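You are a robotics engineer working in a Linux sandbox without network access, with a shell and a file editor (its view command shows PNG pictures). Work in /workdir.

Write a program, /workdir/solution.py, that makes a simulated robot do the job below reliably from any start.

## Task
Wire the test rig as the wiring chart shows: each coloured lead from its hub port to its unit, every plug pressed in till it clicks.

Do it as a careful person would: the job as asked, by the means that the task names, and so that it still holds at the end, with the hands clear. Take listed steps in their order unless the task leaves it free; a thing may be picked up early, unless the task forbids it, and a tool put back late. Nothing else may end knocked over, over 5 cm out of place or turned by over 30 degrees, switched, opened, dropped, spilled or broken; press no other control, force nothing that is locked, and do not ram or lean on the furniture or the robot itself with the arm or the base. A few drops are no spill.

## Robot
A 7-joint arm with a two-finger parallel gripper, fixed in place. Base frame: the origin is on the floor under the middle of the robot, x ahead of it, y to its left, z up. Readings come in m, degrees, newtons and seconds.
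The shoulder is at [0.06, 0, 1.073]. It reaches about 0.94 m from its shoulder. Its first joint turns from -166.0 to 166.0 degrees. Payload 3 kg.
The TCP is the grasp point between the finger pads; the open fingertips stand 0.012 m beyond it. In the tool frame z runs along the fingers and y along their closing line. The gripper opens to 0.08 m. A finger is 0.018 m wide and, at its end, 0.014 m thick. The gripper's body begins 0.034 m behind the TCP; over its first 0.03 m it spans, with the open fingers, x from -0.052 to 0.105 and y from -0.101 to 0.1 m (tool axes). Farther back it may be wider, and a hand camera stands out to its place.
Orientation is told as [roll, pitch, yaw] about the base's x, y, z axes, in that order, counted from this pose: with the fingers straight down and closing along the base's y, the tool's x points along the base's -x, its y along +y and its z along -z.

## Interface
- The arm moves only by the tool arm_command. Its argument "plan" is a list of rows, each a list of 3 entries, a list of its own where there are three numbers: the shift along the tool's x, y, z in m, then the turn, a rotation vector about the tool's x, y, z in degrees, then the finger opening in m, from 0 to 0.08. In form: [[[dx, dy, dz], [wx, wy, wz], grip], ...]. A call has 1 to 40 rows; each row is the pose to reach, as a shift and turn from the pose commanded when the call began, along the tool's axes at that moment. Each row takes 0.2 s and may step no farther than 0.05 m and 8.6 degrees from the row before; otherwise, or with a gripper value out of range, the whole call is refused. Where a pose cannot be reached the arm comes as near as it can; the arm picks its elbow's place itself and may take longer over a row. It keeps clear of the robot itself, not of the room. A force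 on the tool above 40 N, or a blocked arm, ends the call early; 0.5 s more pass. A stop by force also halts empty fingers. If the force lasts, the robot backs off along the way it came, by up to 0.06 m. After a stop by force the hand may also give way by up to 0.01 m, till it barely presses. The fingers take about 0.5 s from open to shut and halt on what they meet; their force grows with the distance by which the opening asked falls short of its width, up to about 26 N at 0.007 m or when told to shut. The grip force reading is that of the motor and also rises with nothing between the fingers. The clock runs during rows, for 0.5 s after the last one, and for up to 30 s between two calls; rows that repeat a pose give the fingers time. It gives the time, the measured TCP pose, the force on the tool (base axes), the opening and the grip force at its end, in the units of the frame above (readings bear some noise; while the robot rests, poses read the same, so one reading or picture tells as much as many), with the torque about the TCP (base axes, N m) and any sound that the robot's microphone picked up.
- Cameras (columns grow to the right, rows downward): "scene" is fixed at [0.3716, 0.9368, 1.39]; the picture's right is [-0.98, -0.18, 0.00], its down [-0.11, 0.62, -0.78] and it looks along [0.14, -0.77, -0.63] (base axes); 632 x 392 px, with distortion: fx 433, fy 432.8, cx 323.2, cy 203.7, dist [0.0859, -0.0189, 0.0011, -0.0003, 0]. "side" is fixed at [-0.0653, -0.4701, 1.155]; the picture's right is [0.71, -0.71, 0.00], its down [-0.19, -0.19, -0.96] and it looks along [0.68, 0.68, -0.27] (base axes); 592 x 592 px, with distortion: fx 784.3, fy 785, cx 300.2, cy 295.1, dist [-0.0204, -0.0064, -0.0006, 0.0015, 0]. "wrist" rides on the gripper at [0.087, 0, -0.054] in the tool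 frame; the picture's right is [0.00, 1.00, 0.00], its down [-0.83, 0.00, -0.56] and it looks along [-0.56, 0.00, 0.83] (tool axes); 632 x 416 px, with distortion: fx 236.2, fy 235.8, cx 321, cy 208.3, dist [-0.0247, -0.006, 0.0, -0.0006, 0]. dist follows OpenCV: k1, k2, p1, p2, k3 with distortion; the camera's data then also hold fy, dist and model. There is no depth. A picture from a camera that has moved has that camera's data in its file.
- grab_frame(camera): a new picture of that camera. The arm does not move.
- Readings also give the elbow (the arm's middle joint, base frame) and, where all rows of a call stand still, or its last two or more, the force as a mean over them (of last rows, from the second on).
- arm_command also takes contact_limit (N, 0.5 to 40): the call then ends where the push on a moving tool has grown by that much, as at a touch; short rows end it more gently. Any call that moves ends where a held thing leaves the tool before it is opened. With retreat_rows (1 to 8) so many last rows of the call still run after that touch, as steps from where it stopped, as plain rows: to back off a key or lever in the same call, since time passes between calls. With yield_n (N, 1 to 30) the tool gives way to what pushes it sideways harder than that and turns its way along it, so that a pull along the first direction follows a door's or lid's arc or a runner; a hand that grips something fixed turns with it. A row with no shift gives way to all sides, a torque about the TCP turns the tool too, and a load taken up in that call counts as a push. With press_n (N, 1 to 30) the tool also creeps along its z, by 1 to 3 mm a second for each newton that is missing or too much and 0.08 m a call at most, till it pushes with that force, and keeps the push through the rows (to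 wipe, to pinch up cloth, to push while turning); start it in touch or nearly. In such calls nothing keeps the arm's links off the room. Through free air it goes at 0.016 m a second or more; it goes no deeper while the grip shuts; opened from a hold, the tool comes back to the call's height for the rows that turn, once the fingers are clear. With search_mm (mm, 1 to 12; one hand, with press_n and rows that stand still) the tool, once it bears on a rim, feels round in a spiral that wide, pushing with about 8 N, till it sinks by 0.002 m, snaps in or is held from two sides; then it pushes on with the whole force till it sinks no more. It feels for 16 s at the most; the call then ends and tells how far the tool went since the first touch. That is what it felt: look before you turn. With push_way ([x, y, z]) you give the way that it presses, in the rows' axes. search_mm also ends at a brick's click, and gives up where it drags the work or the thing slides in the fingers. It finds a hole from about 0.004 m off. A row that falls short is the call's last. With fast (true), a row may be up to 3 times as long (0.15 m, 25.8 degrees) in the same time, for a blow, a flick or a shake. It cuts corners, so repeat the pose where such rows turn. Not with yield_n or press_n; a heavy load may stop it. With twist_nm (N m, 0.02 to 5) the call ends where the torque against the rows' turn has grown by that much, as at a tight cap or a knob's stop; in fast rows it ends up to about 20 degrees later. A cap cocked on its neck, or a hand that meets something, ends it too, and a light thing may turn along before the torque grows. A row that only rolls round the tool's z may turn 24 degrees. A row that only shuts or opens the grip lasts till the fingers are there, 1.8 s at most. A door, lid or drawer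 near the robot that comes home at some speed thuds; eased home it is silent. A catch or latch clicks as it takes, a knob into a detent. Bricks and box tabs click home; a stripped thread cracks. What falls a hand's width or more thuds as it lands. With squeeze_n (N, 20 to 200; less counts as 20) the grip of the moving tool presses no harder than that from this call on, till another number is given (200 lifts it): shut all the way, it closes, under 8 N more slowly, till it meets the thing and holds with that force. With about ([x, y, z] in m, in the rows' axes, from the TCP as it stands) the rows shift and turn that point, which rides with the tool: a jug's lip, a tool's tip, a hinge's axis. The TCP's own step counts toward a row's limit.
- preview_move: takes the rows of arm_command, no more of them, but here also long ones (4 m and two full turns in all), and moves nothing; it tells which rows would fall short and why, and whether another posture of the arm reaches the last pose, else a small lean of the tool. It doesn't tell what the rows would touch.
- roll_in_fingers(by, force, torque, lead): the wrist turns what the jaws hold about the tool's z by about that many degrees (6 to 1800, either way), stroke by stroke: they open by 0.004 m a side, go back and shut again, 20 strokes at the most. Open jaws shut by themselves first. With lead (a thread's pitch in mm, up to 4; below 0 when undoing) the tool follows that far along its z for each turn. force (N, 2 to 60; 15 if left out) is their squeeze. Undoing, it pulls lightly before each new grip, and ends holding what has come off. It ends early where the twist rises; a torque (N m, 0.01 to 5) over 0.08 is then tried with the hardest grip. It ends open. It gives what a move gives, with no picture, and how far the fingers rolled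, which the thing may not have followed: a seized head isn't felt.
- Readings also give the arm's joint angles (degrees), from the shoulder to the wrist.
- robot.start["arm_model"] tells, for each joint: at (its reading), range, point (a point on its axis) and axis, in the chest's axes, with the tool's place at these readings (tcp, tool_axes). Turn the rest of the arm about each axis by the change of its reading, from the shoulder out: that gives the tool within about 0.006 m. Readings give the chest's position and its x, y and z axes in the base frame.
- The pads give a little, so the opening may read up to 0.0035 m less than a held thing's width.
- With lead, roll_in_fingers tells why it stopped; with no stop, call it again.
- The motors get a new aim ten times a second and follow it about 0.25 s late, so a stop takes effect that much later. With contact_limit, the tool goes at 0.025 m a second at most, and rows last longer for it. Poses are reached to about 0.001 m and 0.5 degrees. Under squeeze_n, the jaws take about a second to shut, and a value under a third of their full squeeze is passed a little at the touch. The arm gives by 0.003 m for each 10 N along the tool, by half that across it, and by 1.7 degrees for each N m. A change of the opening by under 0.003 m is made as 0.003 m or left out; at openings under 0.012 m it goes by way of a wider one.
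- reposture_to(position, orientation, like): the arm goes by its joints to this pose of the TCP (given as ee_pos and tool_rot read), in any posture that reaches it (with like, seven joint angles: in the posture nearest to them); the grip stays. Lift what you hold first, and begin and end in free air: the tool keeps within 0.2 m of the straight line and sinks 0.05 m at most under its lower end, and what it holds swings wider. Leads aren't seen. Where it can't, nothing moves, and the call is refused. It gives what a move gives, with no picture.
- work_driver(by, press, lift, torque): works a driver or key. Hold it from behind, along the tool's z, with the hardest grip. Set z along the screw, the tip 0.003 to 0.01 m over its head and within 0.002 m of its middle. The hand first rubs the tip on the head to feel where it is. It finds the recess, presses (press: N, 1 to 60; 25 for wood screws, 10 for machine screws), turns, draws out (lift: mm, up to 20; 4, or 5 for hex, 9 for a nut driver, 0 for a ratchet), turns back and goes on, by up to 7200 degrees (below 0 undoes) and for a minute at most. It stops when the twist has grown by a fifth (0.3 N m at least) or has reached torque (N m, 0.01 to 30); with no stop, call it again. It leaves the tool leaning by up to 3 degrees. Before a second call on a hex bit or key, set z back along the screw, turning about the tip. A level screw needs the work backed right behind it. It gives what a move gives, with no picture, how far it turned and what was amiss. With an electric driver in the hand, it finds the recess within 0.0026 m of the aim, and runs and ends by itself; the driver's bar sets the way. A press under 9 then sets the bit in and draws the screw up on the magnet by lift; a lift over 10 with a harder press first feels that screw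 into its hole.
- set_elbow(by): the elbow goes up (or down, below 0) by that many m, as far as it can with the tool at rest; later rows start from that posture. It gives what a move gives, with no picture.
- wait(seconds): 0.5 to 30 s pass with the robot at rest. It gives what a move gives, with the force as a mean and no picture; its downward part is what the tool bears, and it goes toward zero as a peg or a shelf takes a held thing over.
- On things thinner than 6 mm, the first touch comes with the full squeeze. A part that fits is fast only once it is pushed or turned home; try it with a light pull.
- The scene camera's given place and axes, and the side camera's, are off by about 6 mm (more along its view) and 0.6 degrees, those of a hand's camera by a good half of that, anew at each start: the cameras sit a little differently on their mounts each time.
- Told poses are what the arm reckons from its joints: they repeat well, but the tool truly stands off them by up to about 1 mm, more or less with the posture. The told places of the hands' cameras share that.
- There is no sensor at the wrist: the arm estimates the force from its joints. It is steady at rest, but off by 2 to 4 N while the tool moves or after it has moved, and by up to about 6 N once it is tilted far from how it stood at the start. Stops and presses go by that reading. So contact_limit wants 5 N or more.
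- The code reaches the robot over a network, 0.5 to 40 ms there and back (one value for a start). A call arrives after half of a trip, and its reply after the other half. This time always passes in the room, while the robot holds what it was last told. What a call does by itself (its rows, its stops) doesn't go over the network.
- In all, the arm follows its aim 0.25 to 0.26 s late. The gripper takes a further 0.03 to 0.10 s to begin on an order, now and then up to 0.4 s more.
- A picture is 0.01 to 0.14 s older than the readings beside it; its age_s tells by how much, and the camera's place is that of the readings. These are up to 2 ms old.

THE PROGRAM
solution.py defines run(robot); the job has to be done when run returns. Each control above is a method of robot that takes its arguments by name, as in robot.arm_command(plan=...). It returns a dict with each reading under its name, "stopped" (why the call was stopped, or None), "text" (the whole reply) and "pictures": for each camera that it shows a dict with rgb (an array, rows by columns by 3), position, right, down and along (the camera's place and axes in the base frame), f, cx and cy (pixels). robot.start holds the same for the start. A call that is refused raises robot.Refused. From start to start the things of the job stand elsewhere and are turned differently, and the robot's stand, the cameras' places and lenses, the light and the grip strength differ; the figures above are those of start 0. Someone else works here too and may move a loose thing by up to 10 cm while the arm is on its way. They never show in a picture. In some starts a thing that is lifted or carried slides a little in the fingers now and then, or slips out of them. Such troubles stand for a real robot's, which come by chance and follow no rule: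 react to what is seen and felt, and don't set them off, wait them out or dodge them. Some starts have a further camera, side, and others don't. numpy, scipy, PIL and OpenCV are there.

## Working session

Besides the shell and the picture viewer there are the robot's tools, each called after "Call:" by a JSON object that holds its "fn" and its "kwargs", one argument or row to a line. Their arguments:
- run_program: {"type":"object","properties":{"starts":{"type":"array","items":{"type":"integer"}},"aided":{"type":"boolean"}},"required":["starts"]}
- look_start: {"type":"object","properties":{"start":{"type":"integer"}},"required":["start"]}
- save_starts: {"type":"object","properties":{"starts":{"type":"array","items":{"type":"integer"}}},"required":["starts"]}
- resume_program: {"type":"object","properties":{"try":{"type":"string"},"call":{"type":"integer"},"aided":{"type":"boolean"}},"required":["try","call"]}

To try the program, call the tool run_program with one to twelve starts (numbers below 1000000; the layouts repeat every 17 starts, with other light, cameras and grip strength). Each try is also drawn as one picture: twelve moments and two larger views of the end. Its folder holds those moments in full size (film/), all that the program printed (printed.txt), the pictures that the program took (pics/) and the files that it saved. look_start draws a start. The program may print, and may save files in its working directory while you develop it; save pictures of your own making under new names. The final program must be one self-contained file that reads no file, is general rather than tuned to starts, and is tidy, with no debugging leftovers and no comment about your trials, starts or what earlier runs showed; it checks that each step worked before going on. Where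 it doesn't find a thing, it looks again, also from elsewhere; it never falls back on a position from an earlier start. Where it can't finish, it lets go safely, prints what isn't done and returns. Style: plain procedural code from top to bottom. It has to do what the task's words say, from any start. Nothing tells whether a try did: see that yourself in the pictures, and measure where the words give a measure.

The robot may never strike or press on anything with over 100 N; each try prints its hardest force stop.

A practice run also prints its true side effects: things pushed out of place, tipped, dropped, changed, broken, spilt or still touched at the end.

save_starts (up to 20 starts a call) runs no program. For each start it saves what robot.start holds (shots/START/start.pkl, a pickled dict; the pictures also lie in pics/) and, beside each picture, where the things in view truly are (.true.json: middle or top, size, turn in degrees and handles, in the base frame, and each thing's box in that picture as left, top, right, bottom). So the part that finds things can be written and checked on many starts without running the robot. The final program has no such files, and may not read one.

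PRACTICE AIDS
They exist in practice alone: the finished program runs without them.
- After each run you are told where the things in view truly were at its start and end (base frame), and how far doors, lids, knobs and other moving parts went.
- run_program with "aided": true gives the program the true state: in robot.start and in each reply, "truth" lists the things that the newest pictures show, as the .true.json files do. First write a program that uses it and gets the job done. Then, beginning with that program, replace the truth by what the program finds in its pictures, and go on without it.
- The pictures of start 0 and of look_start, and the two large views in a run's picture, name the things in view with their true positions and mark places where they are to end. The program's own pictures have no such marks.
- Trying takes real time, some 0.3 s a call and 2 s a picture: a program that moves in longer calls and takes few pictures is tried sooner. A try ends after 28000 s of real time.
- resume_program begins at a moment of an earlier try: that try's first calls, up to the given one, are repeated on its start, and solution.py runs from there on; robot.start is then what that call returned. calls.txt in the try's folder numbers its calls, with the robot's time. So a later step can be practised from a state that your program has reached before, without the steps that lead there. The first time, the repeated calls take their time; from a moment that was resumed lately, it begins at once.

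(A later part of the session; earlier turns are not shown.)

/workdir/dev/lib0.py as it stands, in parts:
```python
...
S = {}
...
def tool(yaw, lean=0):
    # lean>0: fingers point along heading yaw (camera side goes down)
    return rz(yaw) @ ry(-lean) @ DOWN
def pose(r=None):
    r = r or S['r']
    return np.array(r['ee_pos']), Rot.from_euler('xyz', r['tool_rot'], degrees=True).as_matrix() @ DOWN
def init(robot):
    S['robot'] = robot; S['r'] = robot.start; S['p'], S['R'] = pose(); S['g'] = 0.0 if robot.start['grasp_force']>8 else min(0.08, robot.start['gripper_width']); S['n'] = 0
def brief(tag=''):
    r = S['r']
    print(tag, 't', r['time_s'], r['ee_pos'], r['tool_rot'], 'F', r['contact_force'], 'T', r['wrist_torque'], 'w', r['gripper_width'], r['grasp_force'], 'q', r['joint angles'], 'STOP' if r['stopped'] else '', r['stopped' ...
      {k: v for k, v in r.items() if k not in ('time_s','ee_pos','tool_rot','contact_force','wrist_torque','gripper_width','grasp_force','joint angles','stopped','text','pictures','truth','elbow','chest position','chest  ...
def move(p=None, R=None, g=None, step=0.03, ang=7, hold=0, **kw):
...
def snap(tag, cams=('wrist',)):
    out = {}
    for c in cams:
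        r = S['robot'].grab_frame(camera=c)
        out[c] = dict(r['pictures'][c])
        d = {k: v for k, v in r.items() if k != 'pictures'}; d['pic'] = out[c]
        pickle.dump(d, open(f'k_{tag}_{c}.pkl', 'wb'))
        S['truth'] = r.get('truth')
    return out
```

View /workdir/v/a.png

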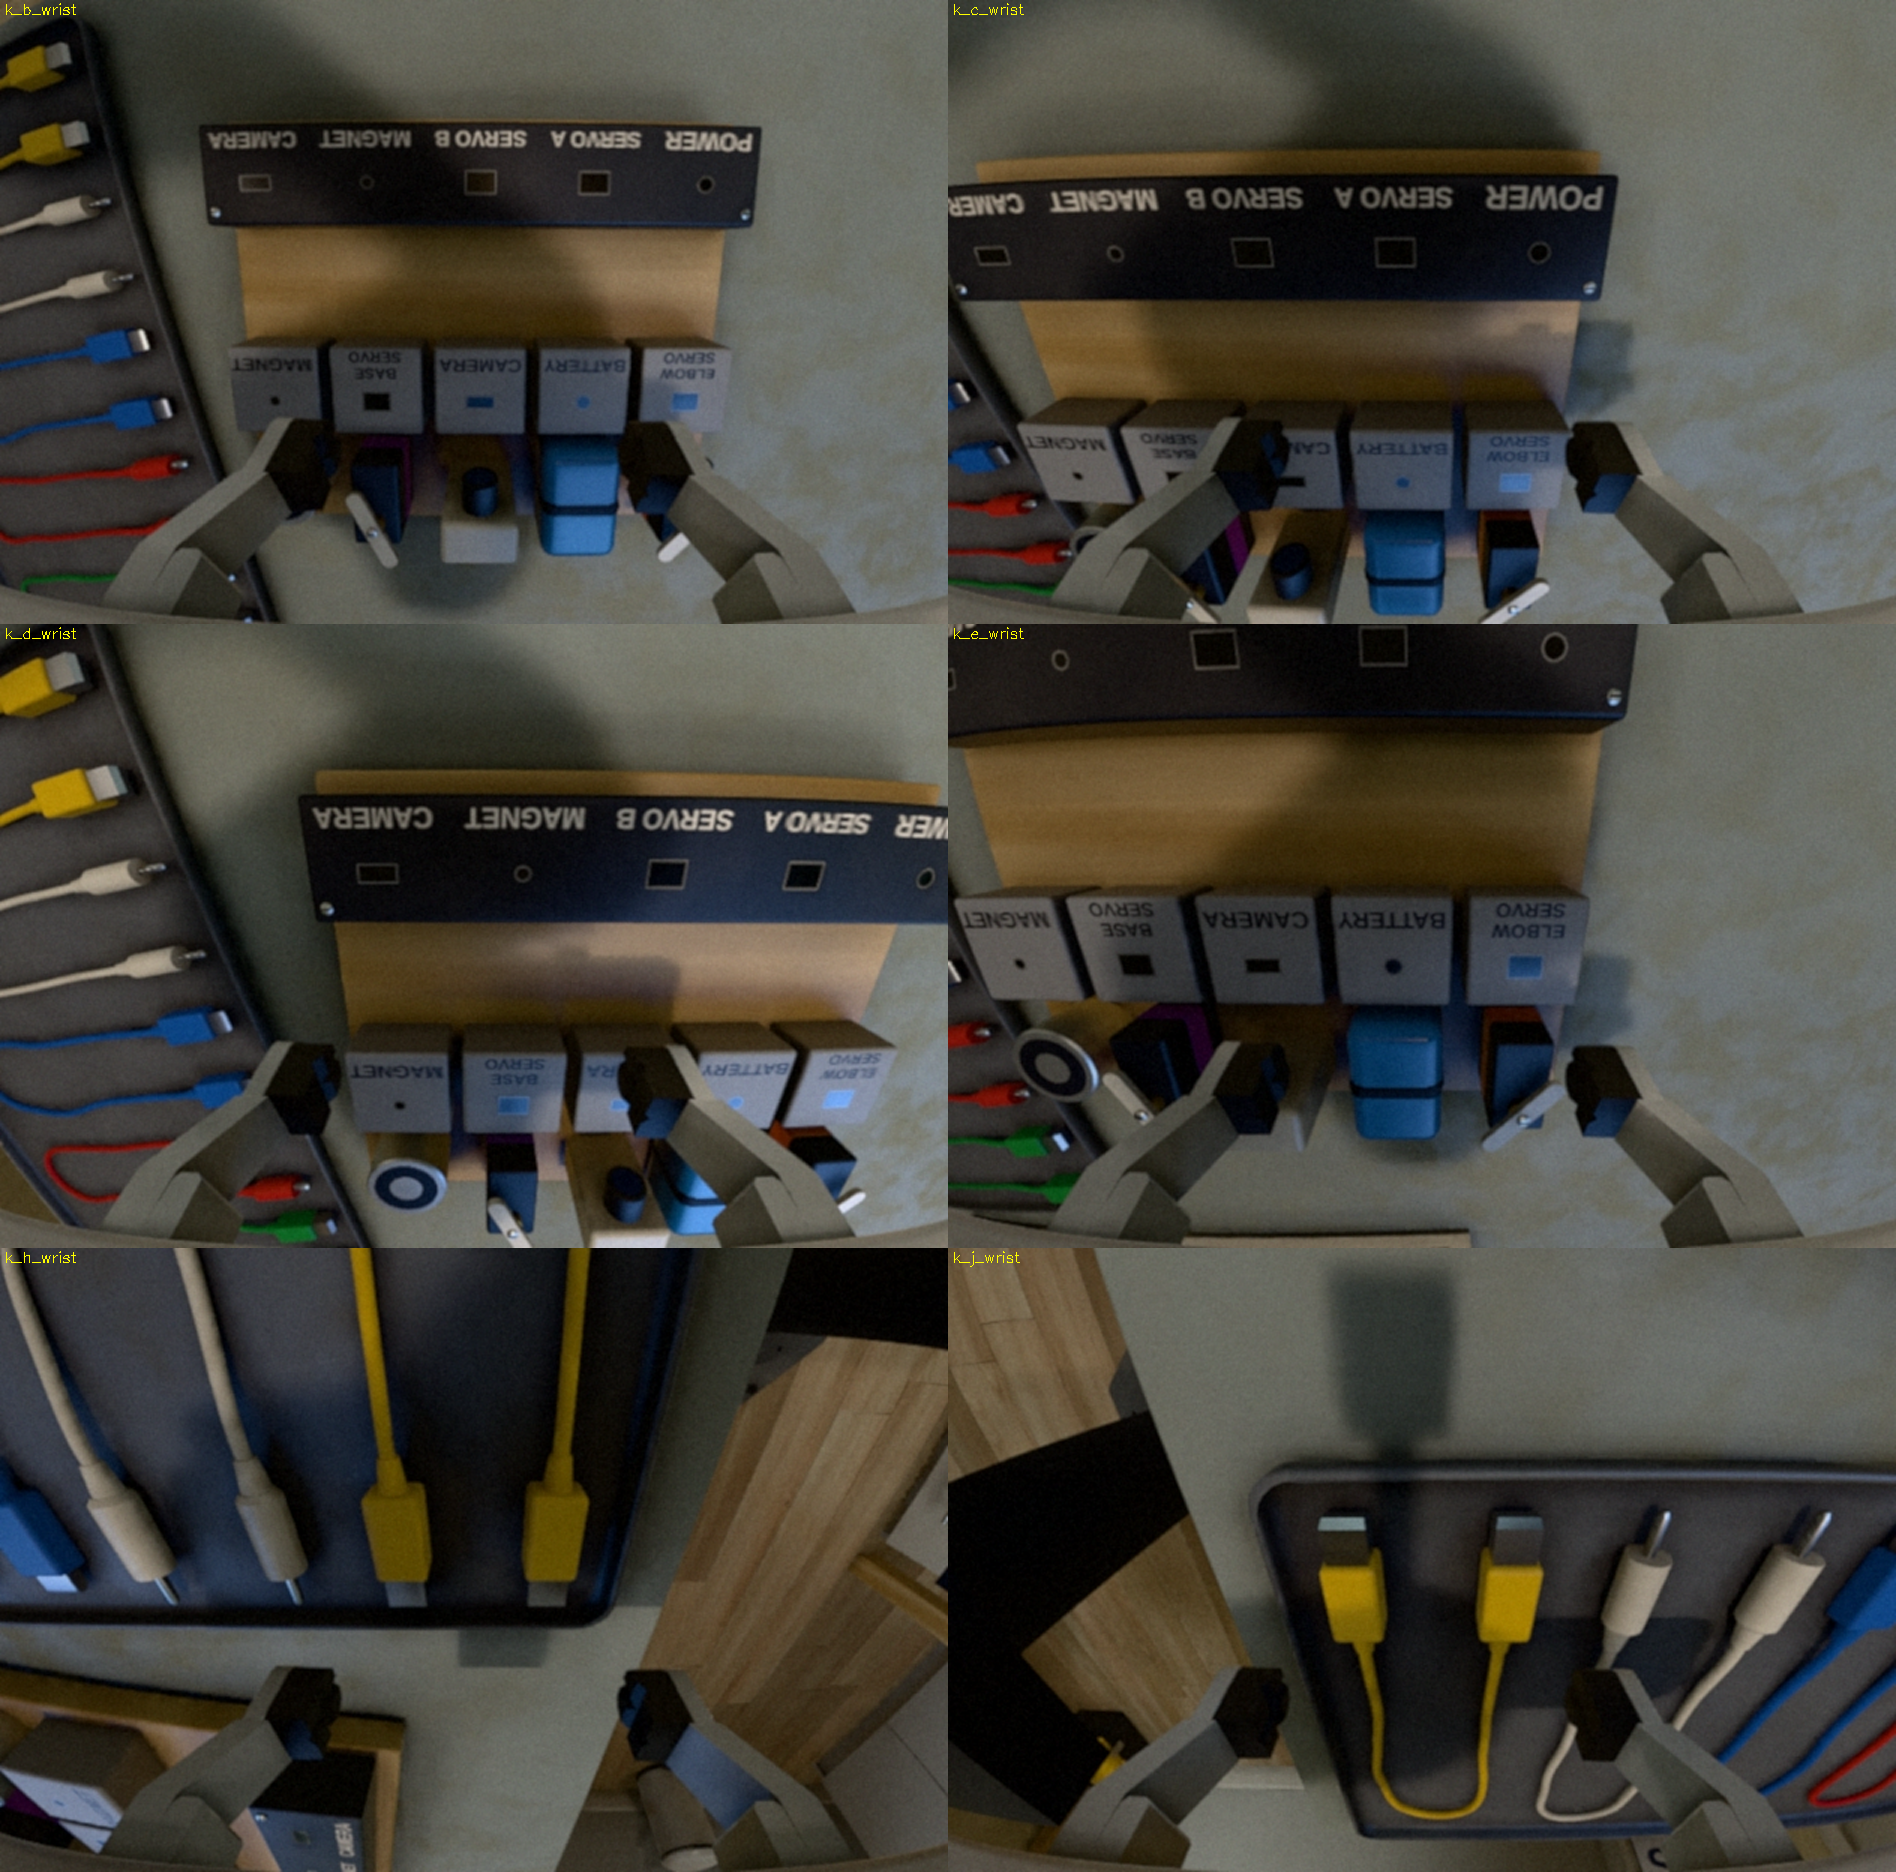

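View /workdir/v/b.png

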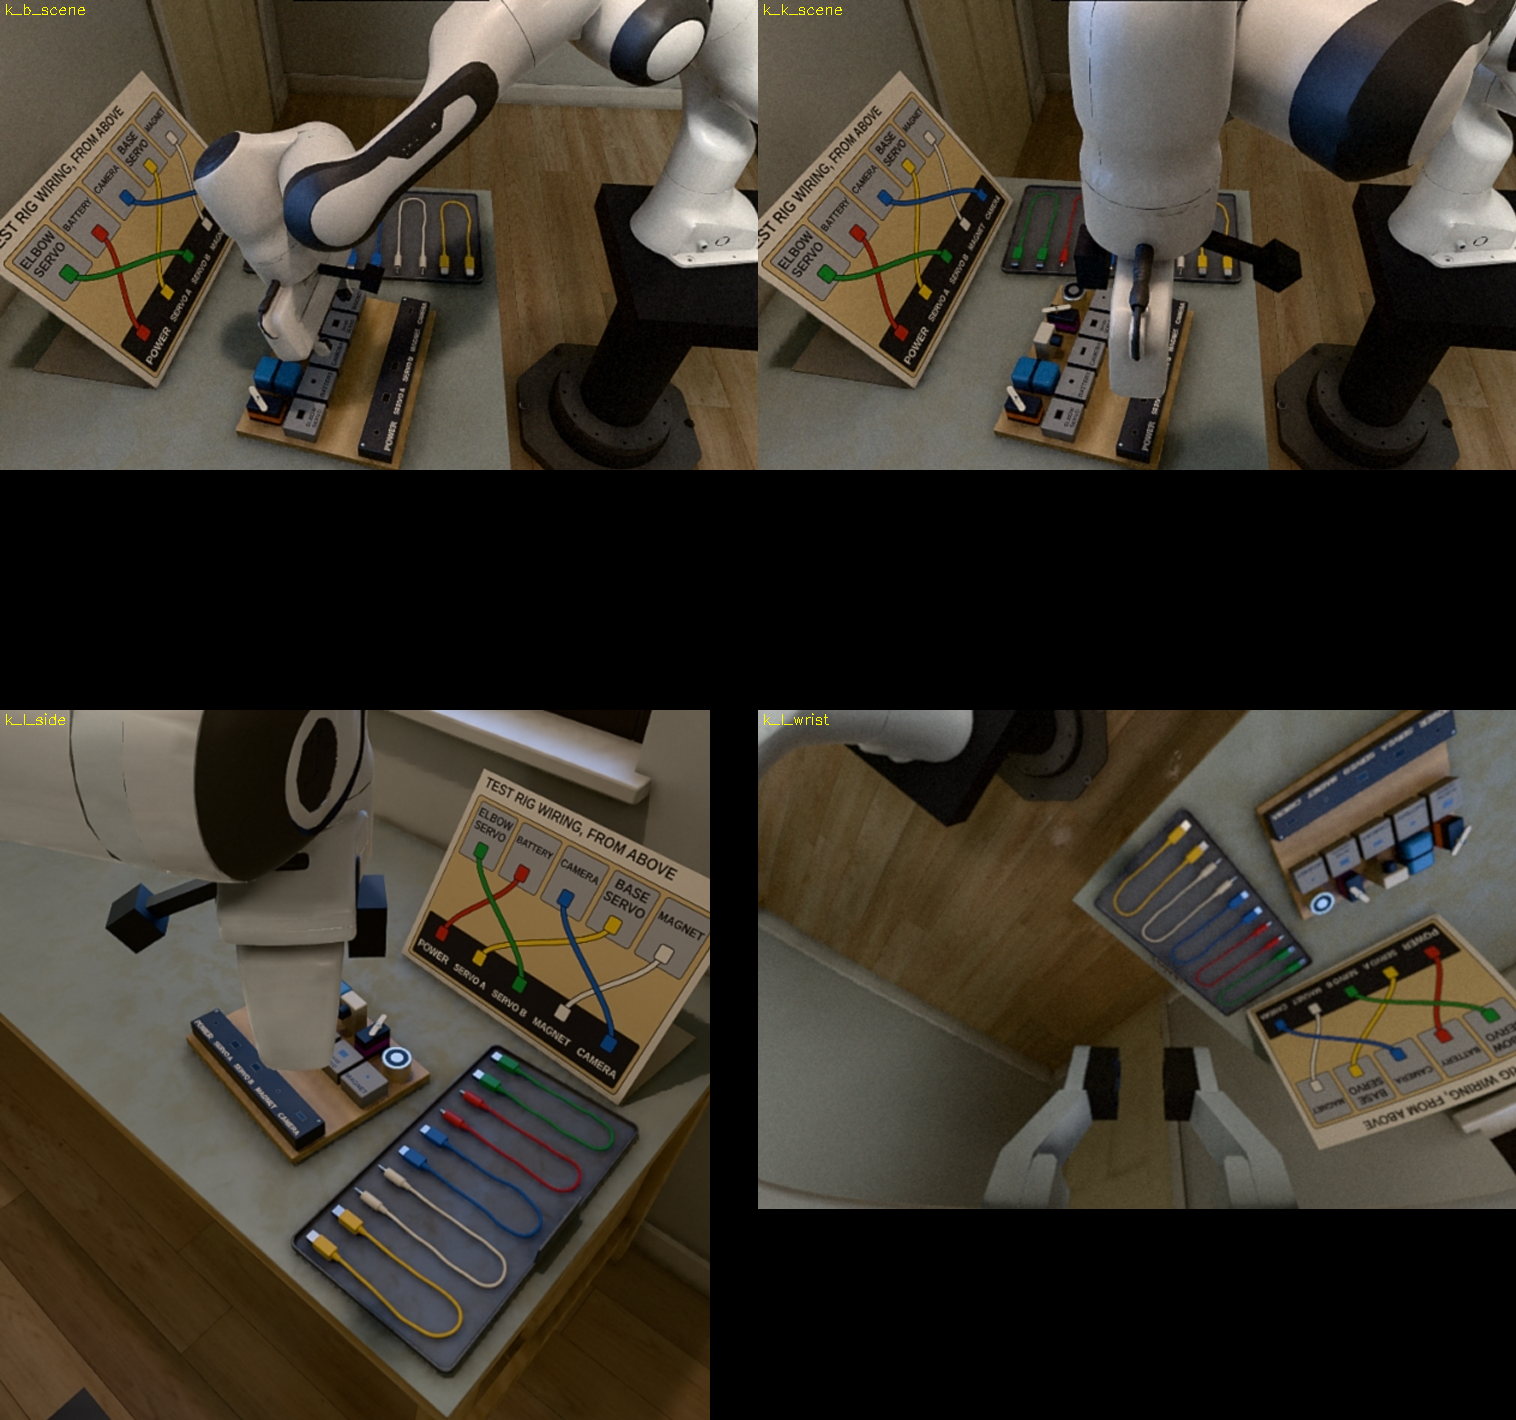

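```bash
cd /workdir; cat > dev/geo.py <<'EOF'
import numpy as np,cv2,pickle
from scipy.spatial.transform import Rotation as Rot
np.set_printoptions(precision=4, suppress=True, linewidth=160)
DOWN = np.diag([-1.0, 1.0, -1.0])
def rz(a): return Rot.from_euler('z', a, degrees=True).as_matrix()
def load(f): return pickle.load(open(f,'rb'))
def camR(c): return np.array([c['right'],c['down'],c['along']]).T
def proj(c,P,corr=None):
    R=camR(c);p=np.array(c['position'])
    if corr is not None: p=p+R@corr[:3]; R=R@Rot.from_rotvec(corr[3:6]).as_matrix()
    q=(np.asarray(P)-p)@R
    x,y=q[...,0]/q[...,2],q[...,1]/q[...,2]
    k1,k2,p1,p2,k3=c['dist'];r=x*x+y*y;s=1+r*(k1+r*(k2+r*k3))
    return np.stack([c['cx']+c['f']*(x*s+2*p1*x*y+p2*(r+2*x*x)),c['cy']+c['fy']*(y*s+p1*(r+2*y*y)+2*p2*x*y)],-1)
def ortho(c,o,ex,ey,xr,yr,res,corr=None):
    X,Y=np.meshgrid(np.arange(xr[0],xr[1],res),np.arange(yr[0],yr[1],res))
    uv=proj(c,np.array(o)+X[...,None]*np.array(ex)+Y[...,None]*np.array(ey),corr).astype(np.float32)
    return cv2.remap(c['rgb'],uv[...,0],uv[...,1],cv2.INTER_CUBIC)
EOF
cat > /tmp/t.py <<'EOF'
import sys; sys.path.insert(0,'dev')
from geo import *
from scipy.optimize import least_squares
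D={k:load(f'runs/003_start12/k_{k}_wrist.pkl') for k in 'abcdefghij'}
for k in 'abh':
  d=D[k];c=d['pic'];R=Rot.from_euler('xyz',d['tool_rot'],degrees=True).as_matrix()@DOWN
  print(R.T@(c['position']-d['ee_pos']),(R.T@camR(c)).ravel(), c['age_s'])
off={'b':(0,0),'c':(948,0),'d':(0,624),'e':(948,624)}
obs={'b':{'h0':(706,184.5),'h1':(594.5,183),'h2':(481,182),'h3':(366.5,182),'h4':(255,183),'u0':(684.5,401.5),'u1':(583,402),'u2':(480,402),'u3':(377,401.5),'u4':(275,400.5)},
'c':{'h0':(1539.5,252.5),'h1':(1396,252),'h2':(1252.5,252.5),'h3':(1115,253.5),'h4':(992,255.5),'u0':(1515,482.5),'u1':(1403,482.5),'u4':(1077.5,476)},
'd':{'h0':(925.5,878),'h1':(803.5,875.5),'h2':(667,874),'h3':(522.5,873.5),'h4':(377.5,873.5),'u0':(838,1099),'u1':(735,1102.5),'u3':(513,1105.5),'u4':(399.5,1105.5)},
'e':{'h0':(1554.5,647),'h1':(1383.5,646.5),'h2':(1216,650),'h3':(1060.5,660),'u0':(1525,967),'u1':(1393.5,966.5),'u2':(1263,966),'u3':(1136.5,965),'u4':(1020,964)}}
names=[f'h{i}' for i in range(5)]+[f'u{i}' for i in range(5)]
def res(x):
    r=[]
    for k,o in obs.items():
        for n,uv in o.items():
            i=names.index(n); r+=list(proj(D[k]['pic'],x[6+3*i:9+3*i],x[:6])-((np.array(uv)-off[k]+.5)/1.5-.5))
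    return np.r_[r,x[:3]/0.003*.5,x[3:6]/0.005*.5]
x=least_squares(res,np.r_[np.zeros(6),np.tile([.63,.36,.79],10)]).x
print(x[:6]);P=x[6:].reshape(-1,3);print(P);print((P-[.631,.361,0])@rz(-10));print(res(x).round(1))
print({k:v for k,v in D['b']['pic'].items() if k!='rgb'})
ims=[ortho(D[k]['pic'],[.631,.361,.794],rz(-10)@[0,-1,0],rz(-10)@[-1,0,0],(-.15,.15),(-.12,.13),0.0005,x[:6]) for k in 'abcdef']
cv2.imwrite('v/a.png',np.vstack([np.hstack(ims[:3]),np.hstack(ims[3:])])[:,:,::-1])
EOF
python3 /tmp/t.py
```

```text
Traceback (most recent call last):
  File "/tmp/t.py", line 6, in <module>
    d=D[k];c=d['pic'];R=Rot.from_euler('xyz',d['tool_rot'],degrees=True).as_matrix()@DOWN
                                             ~^^^^^^^^^^^^
KeyError: 'tool_rot'
```

View /workdir/v/a.png

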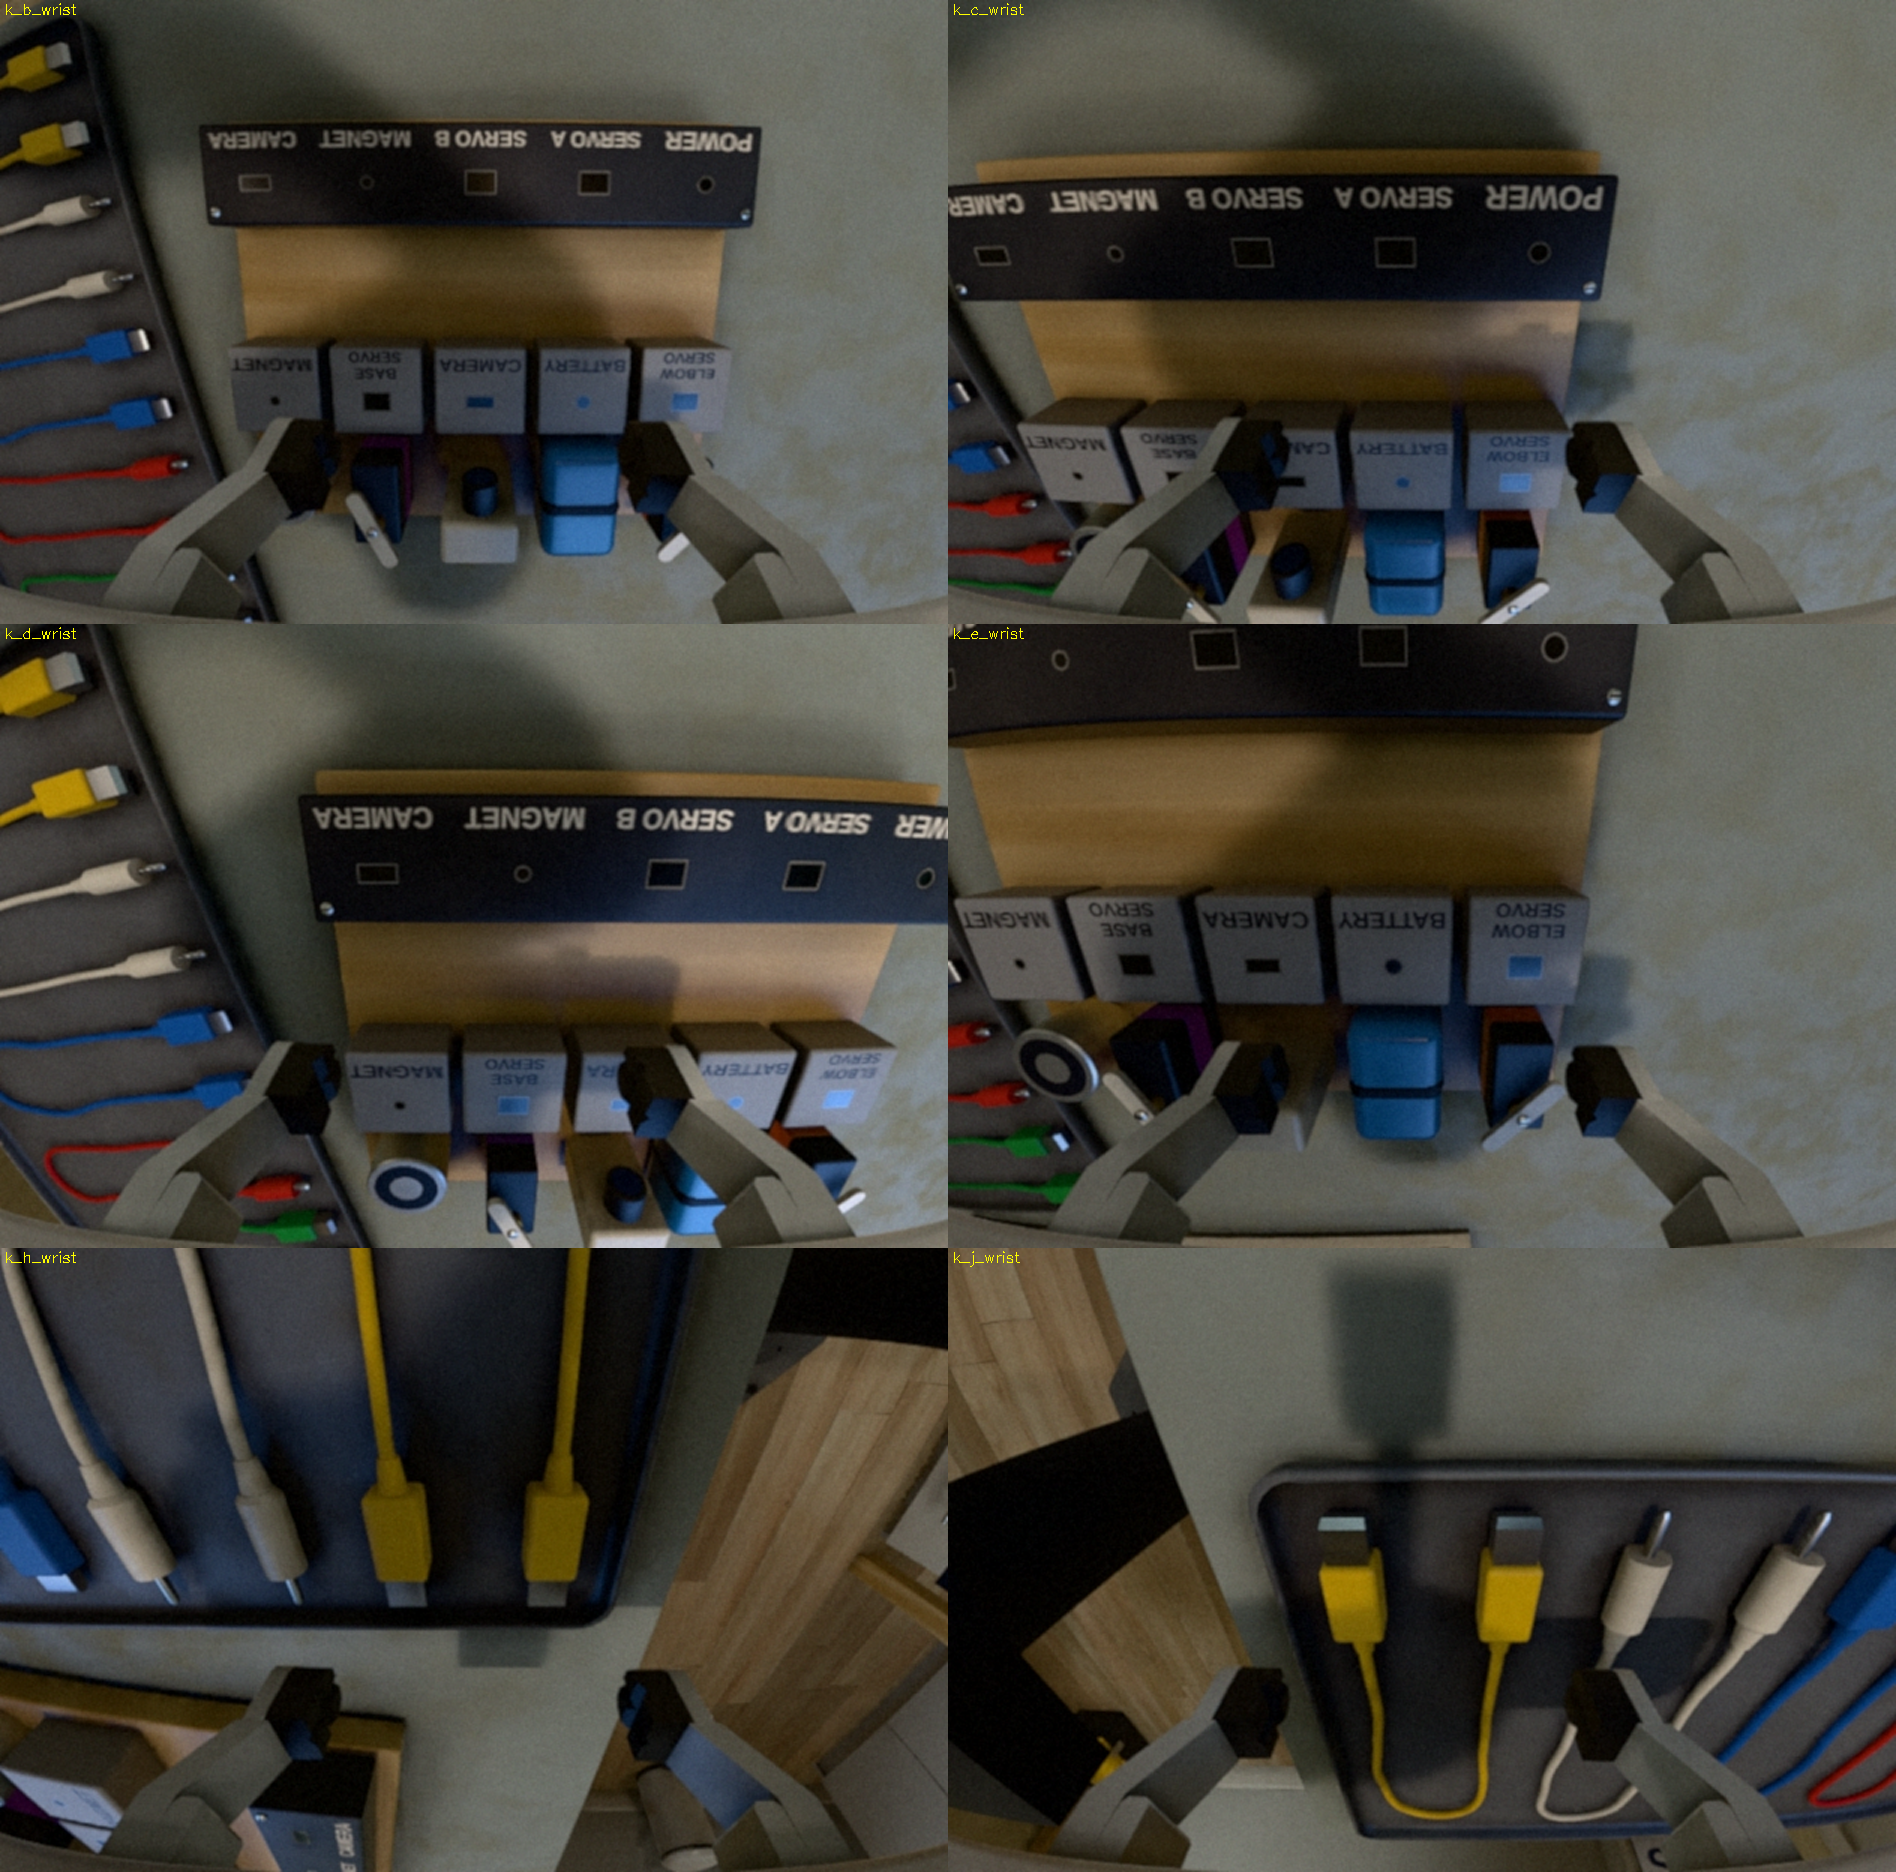

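```bash
cd /workdir; sed -i "5,7d" /tmp/t.py; echo "print({k:v for k,v in D['b'].items() if k not in ('pic','truth')})" >> /tmp/t.py; python3 /tmp/t.py
```

```text
[ 0.      0.0024 -0.0005  0.0099  0.0004 -0.0109]
[[0.5699 0.4773 0.7968]
 [0.5615 0.4258 0.7969]
 [0.5529 0.3744 0.7972]
 [0.5443 0.3227 0.7974]
 [0.5358 0.2715 0.7978]
 [0.675  0.4597 0.7961]
 [0.6665 0.4082 0.796 ]
 [0.658  0.3566 0.796 ]
 [0.6493 0.3052 0.7964]
 [0.6407 0.2538 0.7967]]
[[-0.0803  0.104   0.7968]
 [-0.0797  0.0518  0.7969]
 [-0.0792 -0.0004  0.7972]
 [-0.0787 -0.0528  0.7974]
 [-0.0782 -0.1047  0.7978]
 [ 0.0262  0.1048  0.7961]
 [ 0.0268  0.0527  0.796 ]
 [ 0.0274  0.0003  0.796 ]
 [ 0.0277 -0.0517  0.7964]
 [ 0.0282 -0.1039  0.7967]]
[-0.2 -0.2 -0.  -0.   0.1  0.1  0.3  0.   0.3 -0.2  0.1  0.1  0.2  0.   0.   0.   0.1 -0.   0.1  0.1  0.1  0.2  0.1  0.5  0.7  0.3  0.3  0.2 -0.   0.2  0.1
  0.  -0.1 -0.1  0.3 -0.2  0.1 -0.2 -0.2 -0.1 -0.3  0.  -0.3 -0.1 -0.2 -0.1 -0.1  0.  -0.1  0.1 -0.1  0.1 -0.1  0.1 -0.   0.1  0.1 -0.3 -0.4 -0.4 -0.3 -0.1
 -0.1 -0.1  0.1 -0.  -0.  -0.  -0.  -0.  -0.2 -0.1  0.   0.4 -0.1  1.   0.  -1.1]
{'position': array([0.5852, 0.3697, 0.9652]), 'right': array([ 0.172 ,  0.9851, -0.0007]), 'down': array([ 0.9724, -0.1697,  0.1604]), 'along': array([ 0.158 , -0.0283, -0.9871]), 'f': 236.2, 'cx': 321.0, 'cy': 208.3, 'fy': 235.8, 'dist': array([-0.0247, -0.006 ,  0.    , -0.0006,  0.    ]), 'model': 'radial', 'age_s': 0.048}
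{'stopped': None, 'text': 'taken', 'taken': ''}
```

View /workdir/v/a.png

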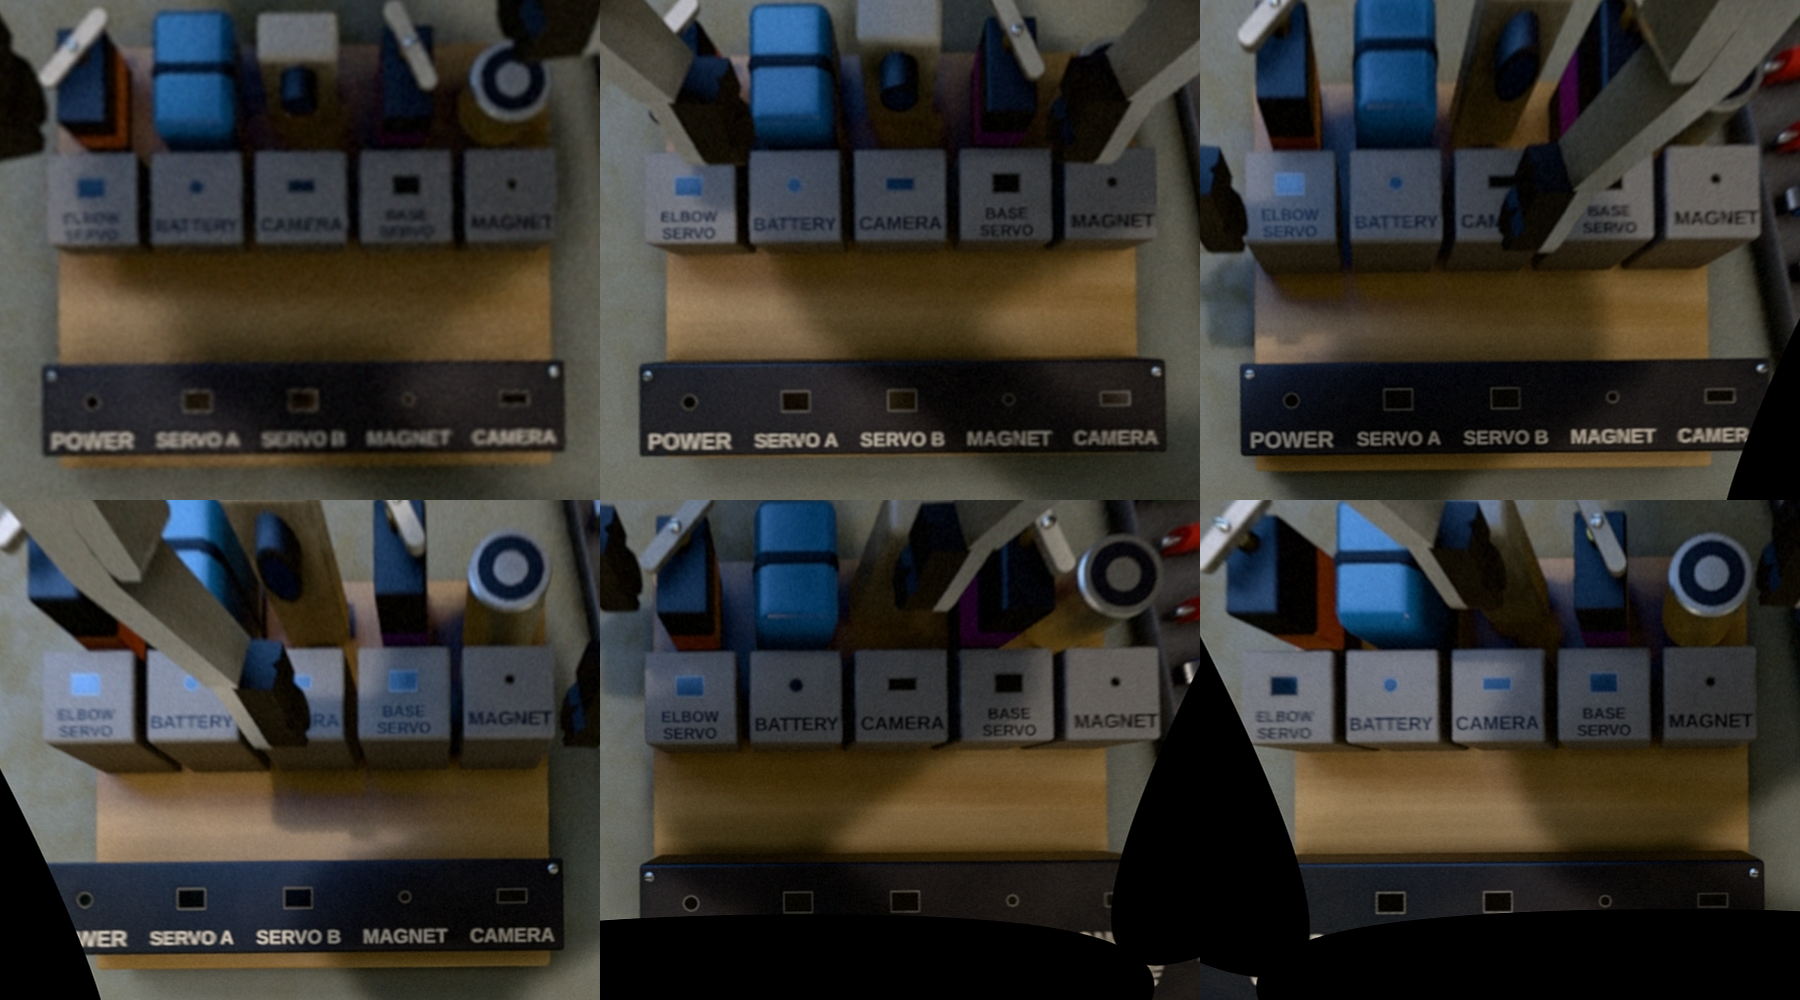

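```bash
cd /workdir; cat > /tmp/t2.py <<'EOF'
import sys; sys.path.insert(0,'dev')
from geo import *
D={k:load(f'runs/003_start12/k_{k}_wrist.pkl') for k in 'abcdefghij'}
corr=np.array([0,0.0024,-0.0005,0.0099,0.0004,-0.0109])
ims=[]
for k,c in (('h',[.483,.139,.7665]),('j',[.483,.139,.7665]),('h',[.521,.14,.7595]),('j',[.521,.14,.7595]),('i',[.603,.139,.764]),('i',[.685,.141,.76])):
    im=ortho(D[k]['pic'],c,[1,0,0],[0,-1,0],(-.015,.015),(-.035,.035),0.0001,corr)
    im=np.clip(im*1.8,0,255).astype(np.uint8)
    for j in range(0,700,50): cv2.line(im,(0,j),(20,j),(255,255,255))
    ims.append(im)
cv2.imwrite('v/a.png',np.hstack(ims)[:,:,::-1])
EOF
python3 /tmp/t2.py
```

```text
(no output)
```

View /workdir/v/a.png

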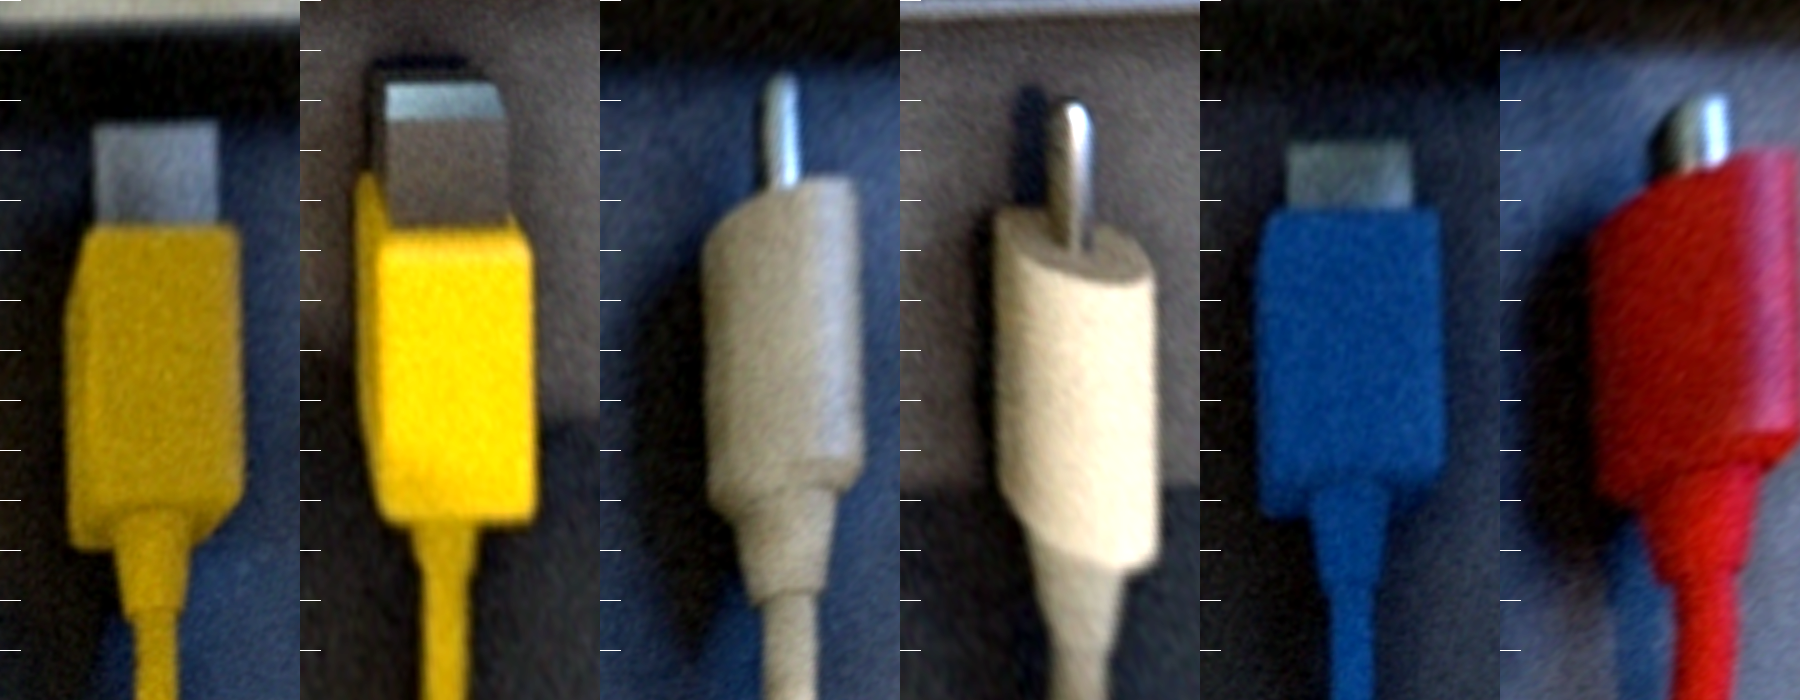

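```bash
cd /workdir; python3 - <<'EOF'
s=open('dev/lib0.py').read()
s=s.replace("d = {k: v for k, v in r.items() if k != 'pictures'}; d['pic'] = out[c]","d = {k: v for k, v in S['r'].items() if k != 'pictures'}; d['pic'] = out[c]")
s=s.replace("'chest axes','arm_model')","'chest axes','arm_model',\"joints allow a turn about the tool's z of\")")
s+='''
NOSE = dict(yellow=.013, green=.013, white=.014, blue=.009, red=.010)
def plugs(c): return [t for t in S['r'].get('truth') or [] if t['name'] == c + ' plug']
def tp(c): print('   ', [(t['centre'], t['yaw'], t['tilt']) for t in plugs(c)])
def head(a): return rz(a)[:, 0]
Z = np.array([0, 0, 1.])
'''
open('dev/lib0.py','w').write(s)
EOF
cat > dev/e2.py <<'EOF'
def run(robot):
    init(robot)
    c=np.array([.483,.139,.7605]); a=head(91)
    body=c+a*(-.0015)
    L=45
    R=tool(-89,-L)
    g=body+a*(-0.003); g[2]=0.754+0.0155
    move(g+[0,0,.06],R,0.035); brief()
    move(g+[0,0,.005]); brief(); snap('a')
    move(g-[0,0,.004],contact_limit=6); brief(); tp('yellow')
    move(pose()[0]+[0,0,.0007]); brief()
    move(g=0,hold=3); brief(); tp('yellow'); snap('b',('wrist','side'))
    p,Rm=pose(); tipT=Rm.T@(c+a*.0245-p); print('tip',tipT)
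    move(g+[0,0,.1]); brief(); tp('yellow'); snap('c',('wrist','side'))
    move(g+[0,0,.2],tool(-89,0)); brief(); tp('yellow'); snap('d',('wrist','side'))
    move(g+[0,0,.3],tool(-89,90-L)); brief(); tp('yellow'); snap('e',('wrist','side','scene'))
    s=np.array([0.5615,0.4258,0.796])
    R=tool(-9.6,90-L)
    move(s-R@tipT+[0,0,.25],R); brief(); tp('yellow'); snap('f',('wrist','side','scene'))
    move(s-R@tipT+[0,0,.01],R); brief(); tp('yellow'); snap('g',('wrist','side','scene'))
    move(s-R@tipT+[0,0,-.015],R,contact_limit=8); brief(); tp('yellow'); snap('h',('wrist','side','scene'))
EOF
cat dev/lib0.py dev/e2.py > solution.py
```

```text
(no output)
```

Call:
{"fn": "run_program", "kwargs": {
  "starts": [12],
  "aided": true
}}

```text
start 12: the program ran to its end; ended at 20 s after 30 calls; force stops 0; side effects: rig yellow lead a is still touched; picture: runs/004_start12/film.png
truly, at the start (base frame, m): red lead middle [0.709, 0.041, 0.757]; red plug middle [0.729, 0.142, 0.76], turned -179.0 degrees; red plug middle [0.685, 0.141, 0.76], turned -179.0 degrees; yellow lead middle [0.463, 0.037, 0.757]; yellow plug middle [0.483, 0.139, 0.76], turned -179.0 degrees; yellow plug middle [0.439, 0.138, 0.76], turned -179.0 degrees; green lead middle [0.791, 0.042, 0.757]; green plug middle [0.811, 0.145, 0.76], turned -179.0 degrees; green plug middle [0.767, 0.144, 0.76], turned -179.0 degrees; white lead middle [0.545, 0.038, 0.757]; white plug middle [0.565, 0.141, 0.76], turned -179.0 degrees; white plug middle [0.521, 0.14, 0.76], turned -179.0 degrees; blue lead middle [0.626, 0.04, 0.757]; blue plug middle [0.647, 0.14, 0.759], turned -179.0 degrees; blue plug middle [0.603, 0.139, 0.759], turned -179.0 degrees; test rig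 middle [0.631, 0.361, 0.785], turned -100.0 degrees
truly, at the end (base frame, m): red lead middle [0.709, 0.041, 0.757]; red plug middle [0.729, 0.142, 0.76], turned -179.0 degrees; red plug middle [0.685, 0.141, 0.76], turned -179.0 degrees; yellow lead middle [0.615, 0.346, 0.816]; yellow plug middle [0.562, 0.425, 0.816], turned -100.0 degrees; yellow plug middle [0.554, 0.22, 0.764], turned -23.0 degrees; green lead middle [0.791, 0.042, 0.757]; green plug middle [0.811, 0.145, 0.76], turned -179.0 degrees; green plug middle [0.767, 0.144, 0.76], turned -179.0 degrees; white lead middle [0.545, 0.038, 0.757]; white plug middle [0.565, 0.141, 0.76], turned -179.0 degrees; white plug middle [0.521, 0.14, 0.76], turned -179.0 degrees; blue lead middle [0.626, 0.04, 0.757]; blue plug middle [0.647, 0.14, 0.759], turned -179.0 degrees; blue plug middle [0.603, 0.139, 0.759], turned -179.0 degrees; test rig middle [0.631, 0.361, 0.785], turned -100.0 degrees
the commanded pose now lies on the row's line, as far along as the tool got {'stopped in row 1': "the force on the tool changed by as much as was asked; the commanded pose now lies on the row's line, as far along as the tool got"}
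    [([0.483, 0.139, 0.76], -179.0, 90), ([0.439, 0.138, 0.76], -179.0, 90)]
 t 6.1 [0.483, 0.1347, 0.7702] [-0.2, 44.9, -89.2] F [0.0, -0.8, 1.4] T [-0.17, -0.23, -0.17] w 0.0353 0.1 q [21.0, 26.5, -14.2, 138.5, 83.8, 51.1, 21.4]   {}
 t 7.7 [0.4829, 0.1347, 0.7699] [-0.2, 44.9, -89.2] F [0.2, -1.0, 0.9] T [-0.1, -0.17, -0.13] w 0.0143 37.5 q [21.0, 26.6, -14.2, 138.4, 83.8, 51.1, 21.4]   {'mean force': [0.16, -0.98, 1.04]}
    [([0.483, 0.139, 0.761], -179.0, 90), ([0.439, 0.138, 0.76], -179.0, 90)]
tip [0.0138 0.0002 0.027 ]
 t 9.0 [0.4825, 0.1344, 0.8693] [-0.2, 44.9, -89.2] F [-0.1, -0.1, -0.9] T [-0.17, -0.32, -0.13] w 0.0143 37.4 q [22.3, 9.1, -16.6, 144.6, 71.1, 50.9, 35.7]   {}
    [([0.483, 0.138, 0.86], -179.0, 90), ([0.435, 0.138, 0.763], -177.0, 90)]
 t 11.0 [0.4829, 0.1344, 0.9694] [0.2, -0.1, -88.8] F [0.2, 0.0, -1.1] T [0.02, -0.06, -0.04] w 0.0143 36.4 q [23.5, -9.2, -5.9, 145.7, -1.6, 43.3, 107.6]   {}
    [([0.483, 0.131, 0.959], -179.0, 45), ([0.428, 0.14, 0.773], -85.0, 53)]
 t 13.1 [0.4827, 0.1342, 1.0694] [-0.1, -44.7, -89.1] F [1.4, -0.7, -1.4] T [0.15, 0.3, 0.07] w 0.0143 36.3 q [-49.1, -23.5, 76.2, 128.1, -18.6, 76.9, 118.7]   {}
    [([0.483, 0.124, 1.065], -179.0, 1), ([0.473, 0.048, 0.817], -44.0, 3)]
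 t 16.1 [0.5509, 0.4273, 1.076] [-0.1, -45.2, -9.5] F [0.5, -0.7, -2.7] T [-0.13, -0.26, 0.21] w 0.0143 36.7 q [-64.2, -27.4, 104.3, 118.1, -21.7, 29.6, 74.4]   {}
    [([0.561, 0.425, 1.071], -100.0, 1), ([0.631, 0.497, 0.828], 42.0, 20)]
 t 18.5 [0.5514, 0.4275, 0.8349] [0.0, -45.2, -9.7] F [1.4, 0.3, -2.5] T [0.0, -0.13, 0.08] w 0.0143 36.8 q [-82.2, -54.2, 125.3, 119.0, -12.3, 7.0, 85.8]   {}
    [([0.561, 0.425, 0.83], -100.0, 1), ([0.554, 0.22, 0.764], -23.0, 69)]
 t 20.1 [0.5519, 0.4271, 0.8206] [-0.1, -45.1, -9.7] F [1.7, -0.7, -3.1] T [-0.12, -0.12, 0.17] w 0.0143 37.1 q [-83.0, -56.1, 126.3, 118.3, -11.5, 6.2, 86.3] STOP stopped in row 1: the force on the tool changed by as much as was asked; the commanded pose now lies on the row's line, as far along as the tool got {'stopped in row 1': "the force on the tool changed by as much as was asked; the commanded pose now lies on the row's line, as far along as the tool got"}
    [([0.562, 0.425, 0.816], -100.0, 1), ([0.554, 0.22, 0.764], -23.0, 69)]
```

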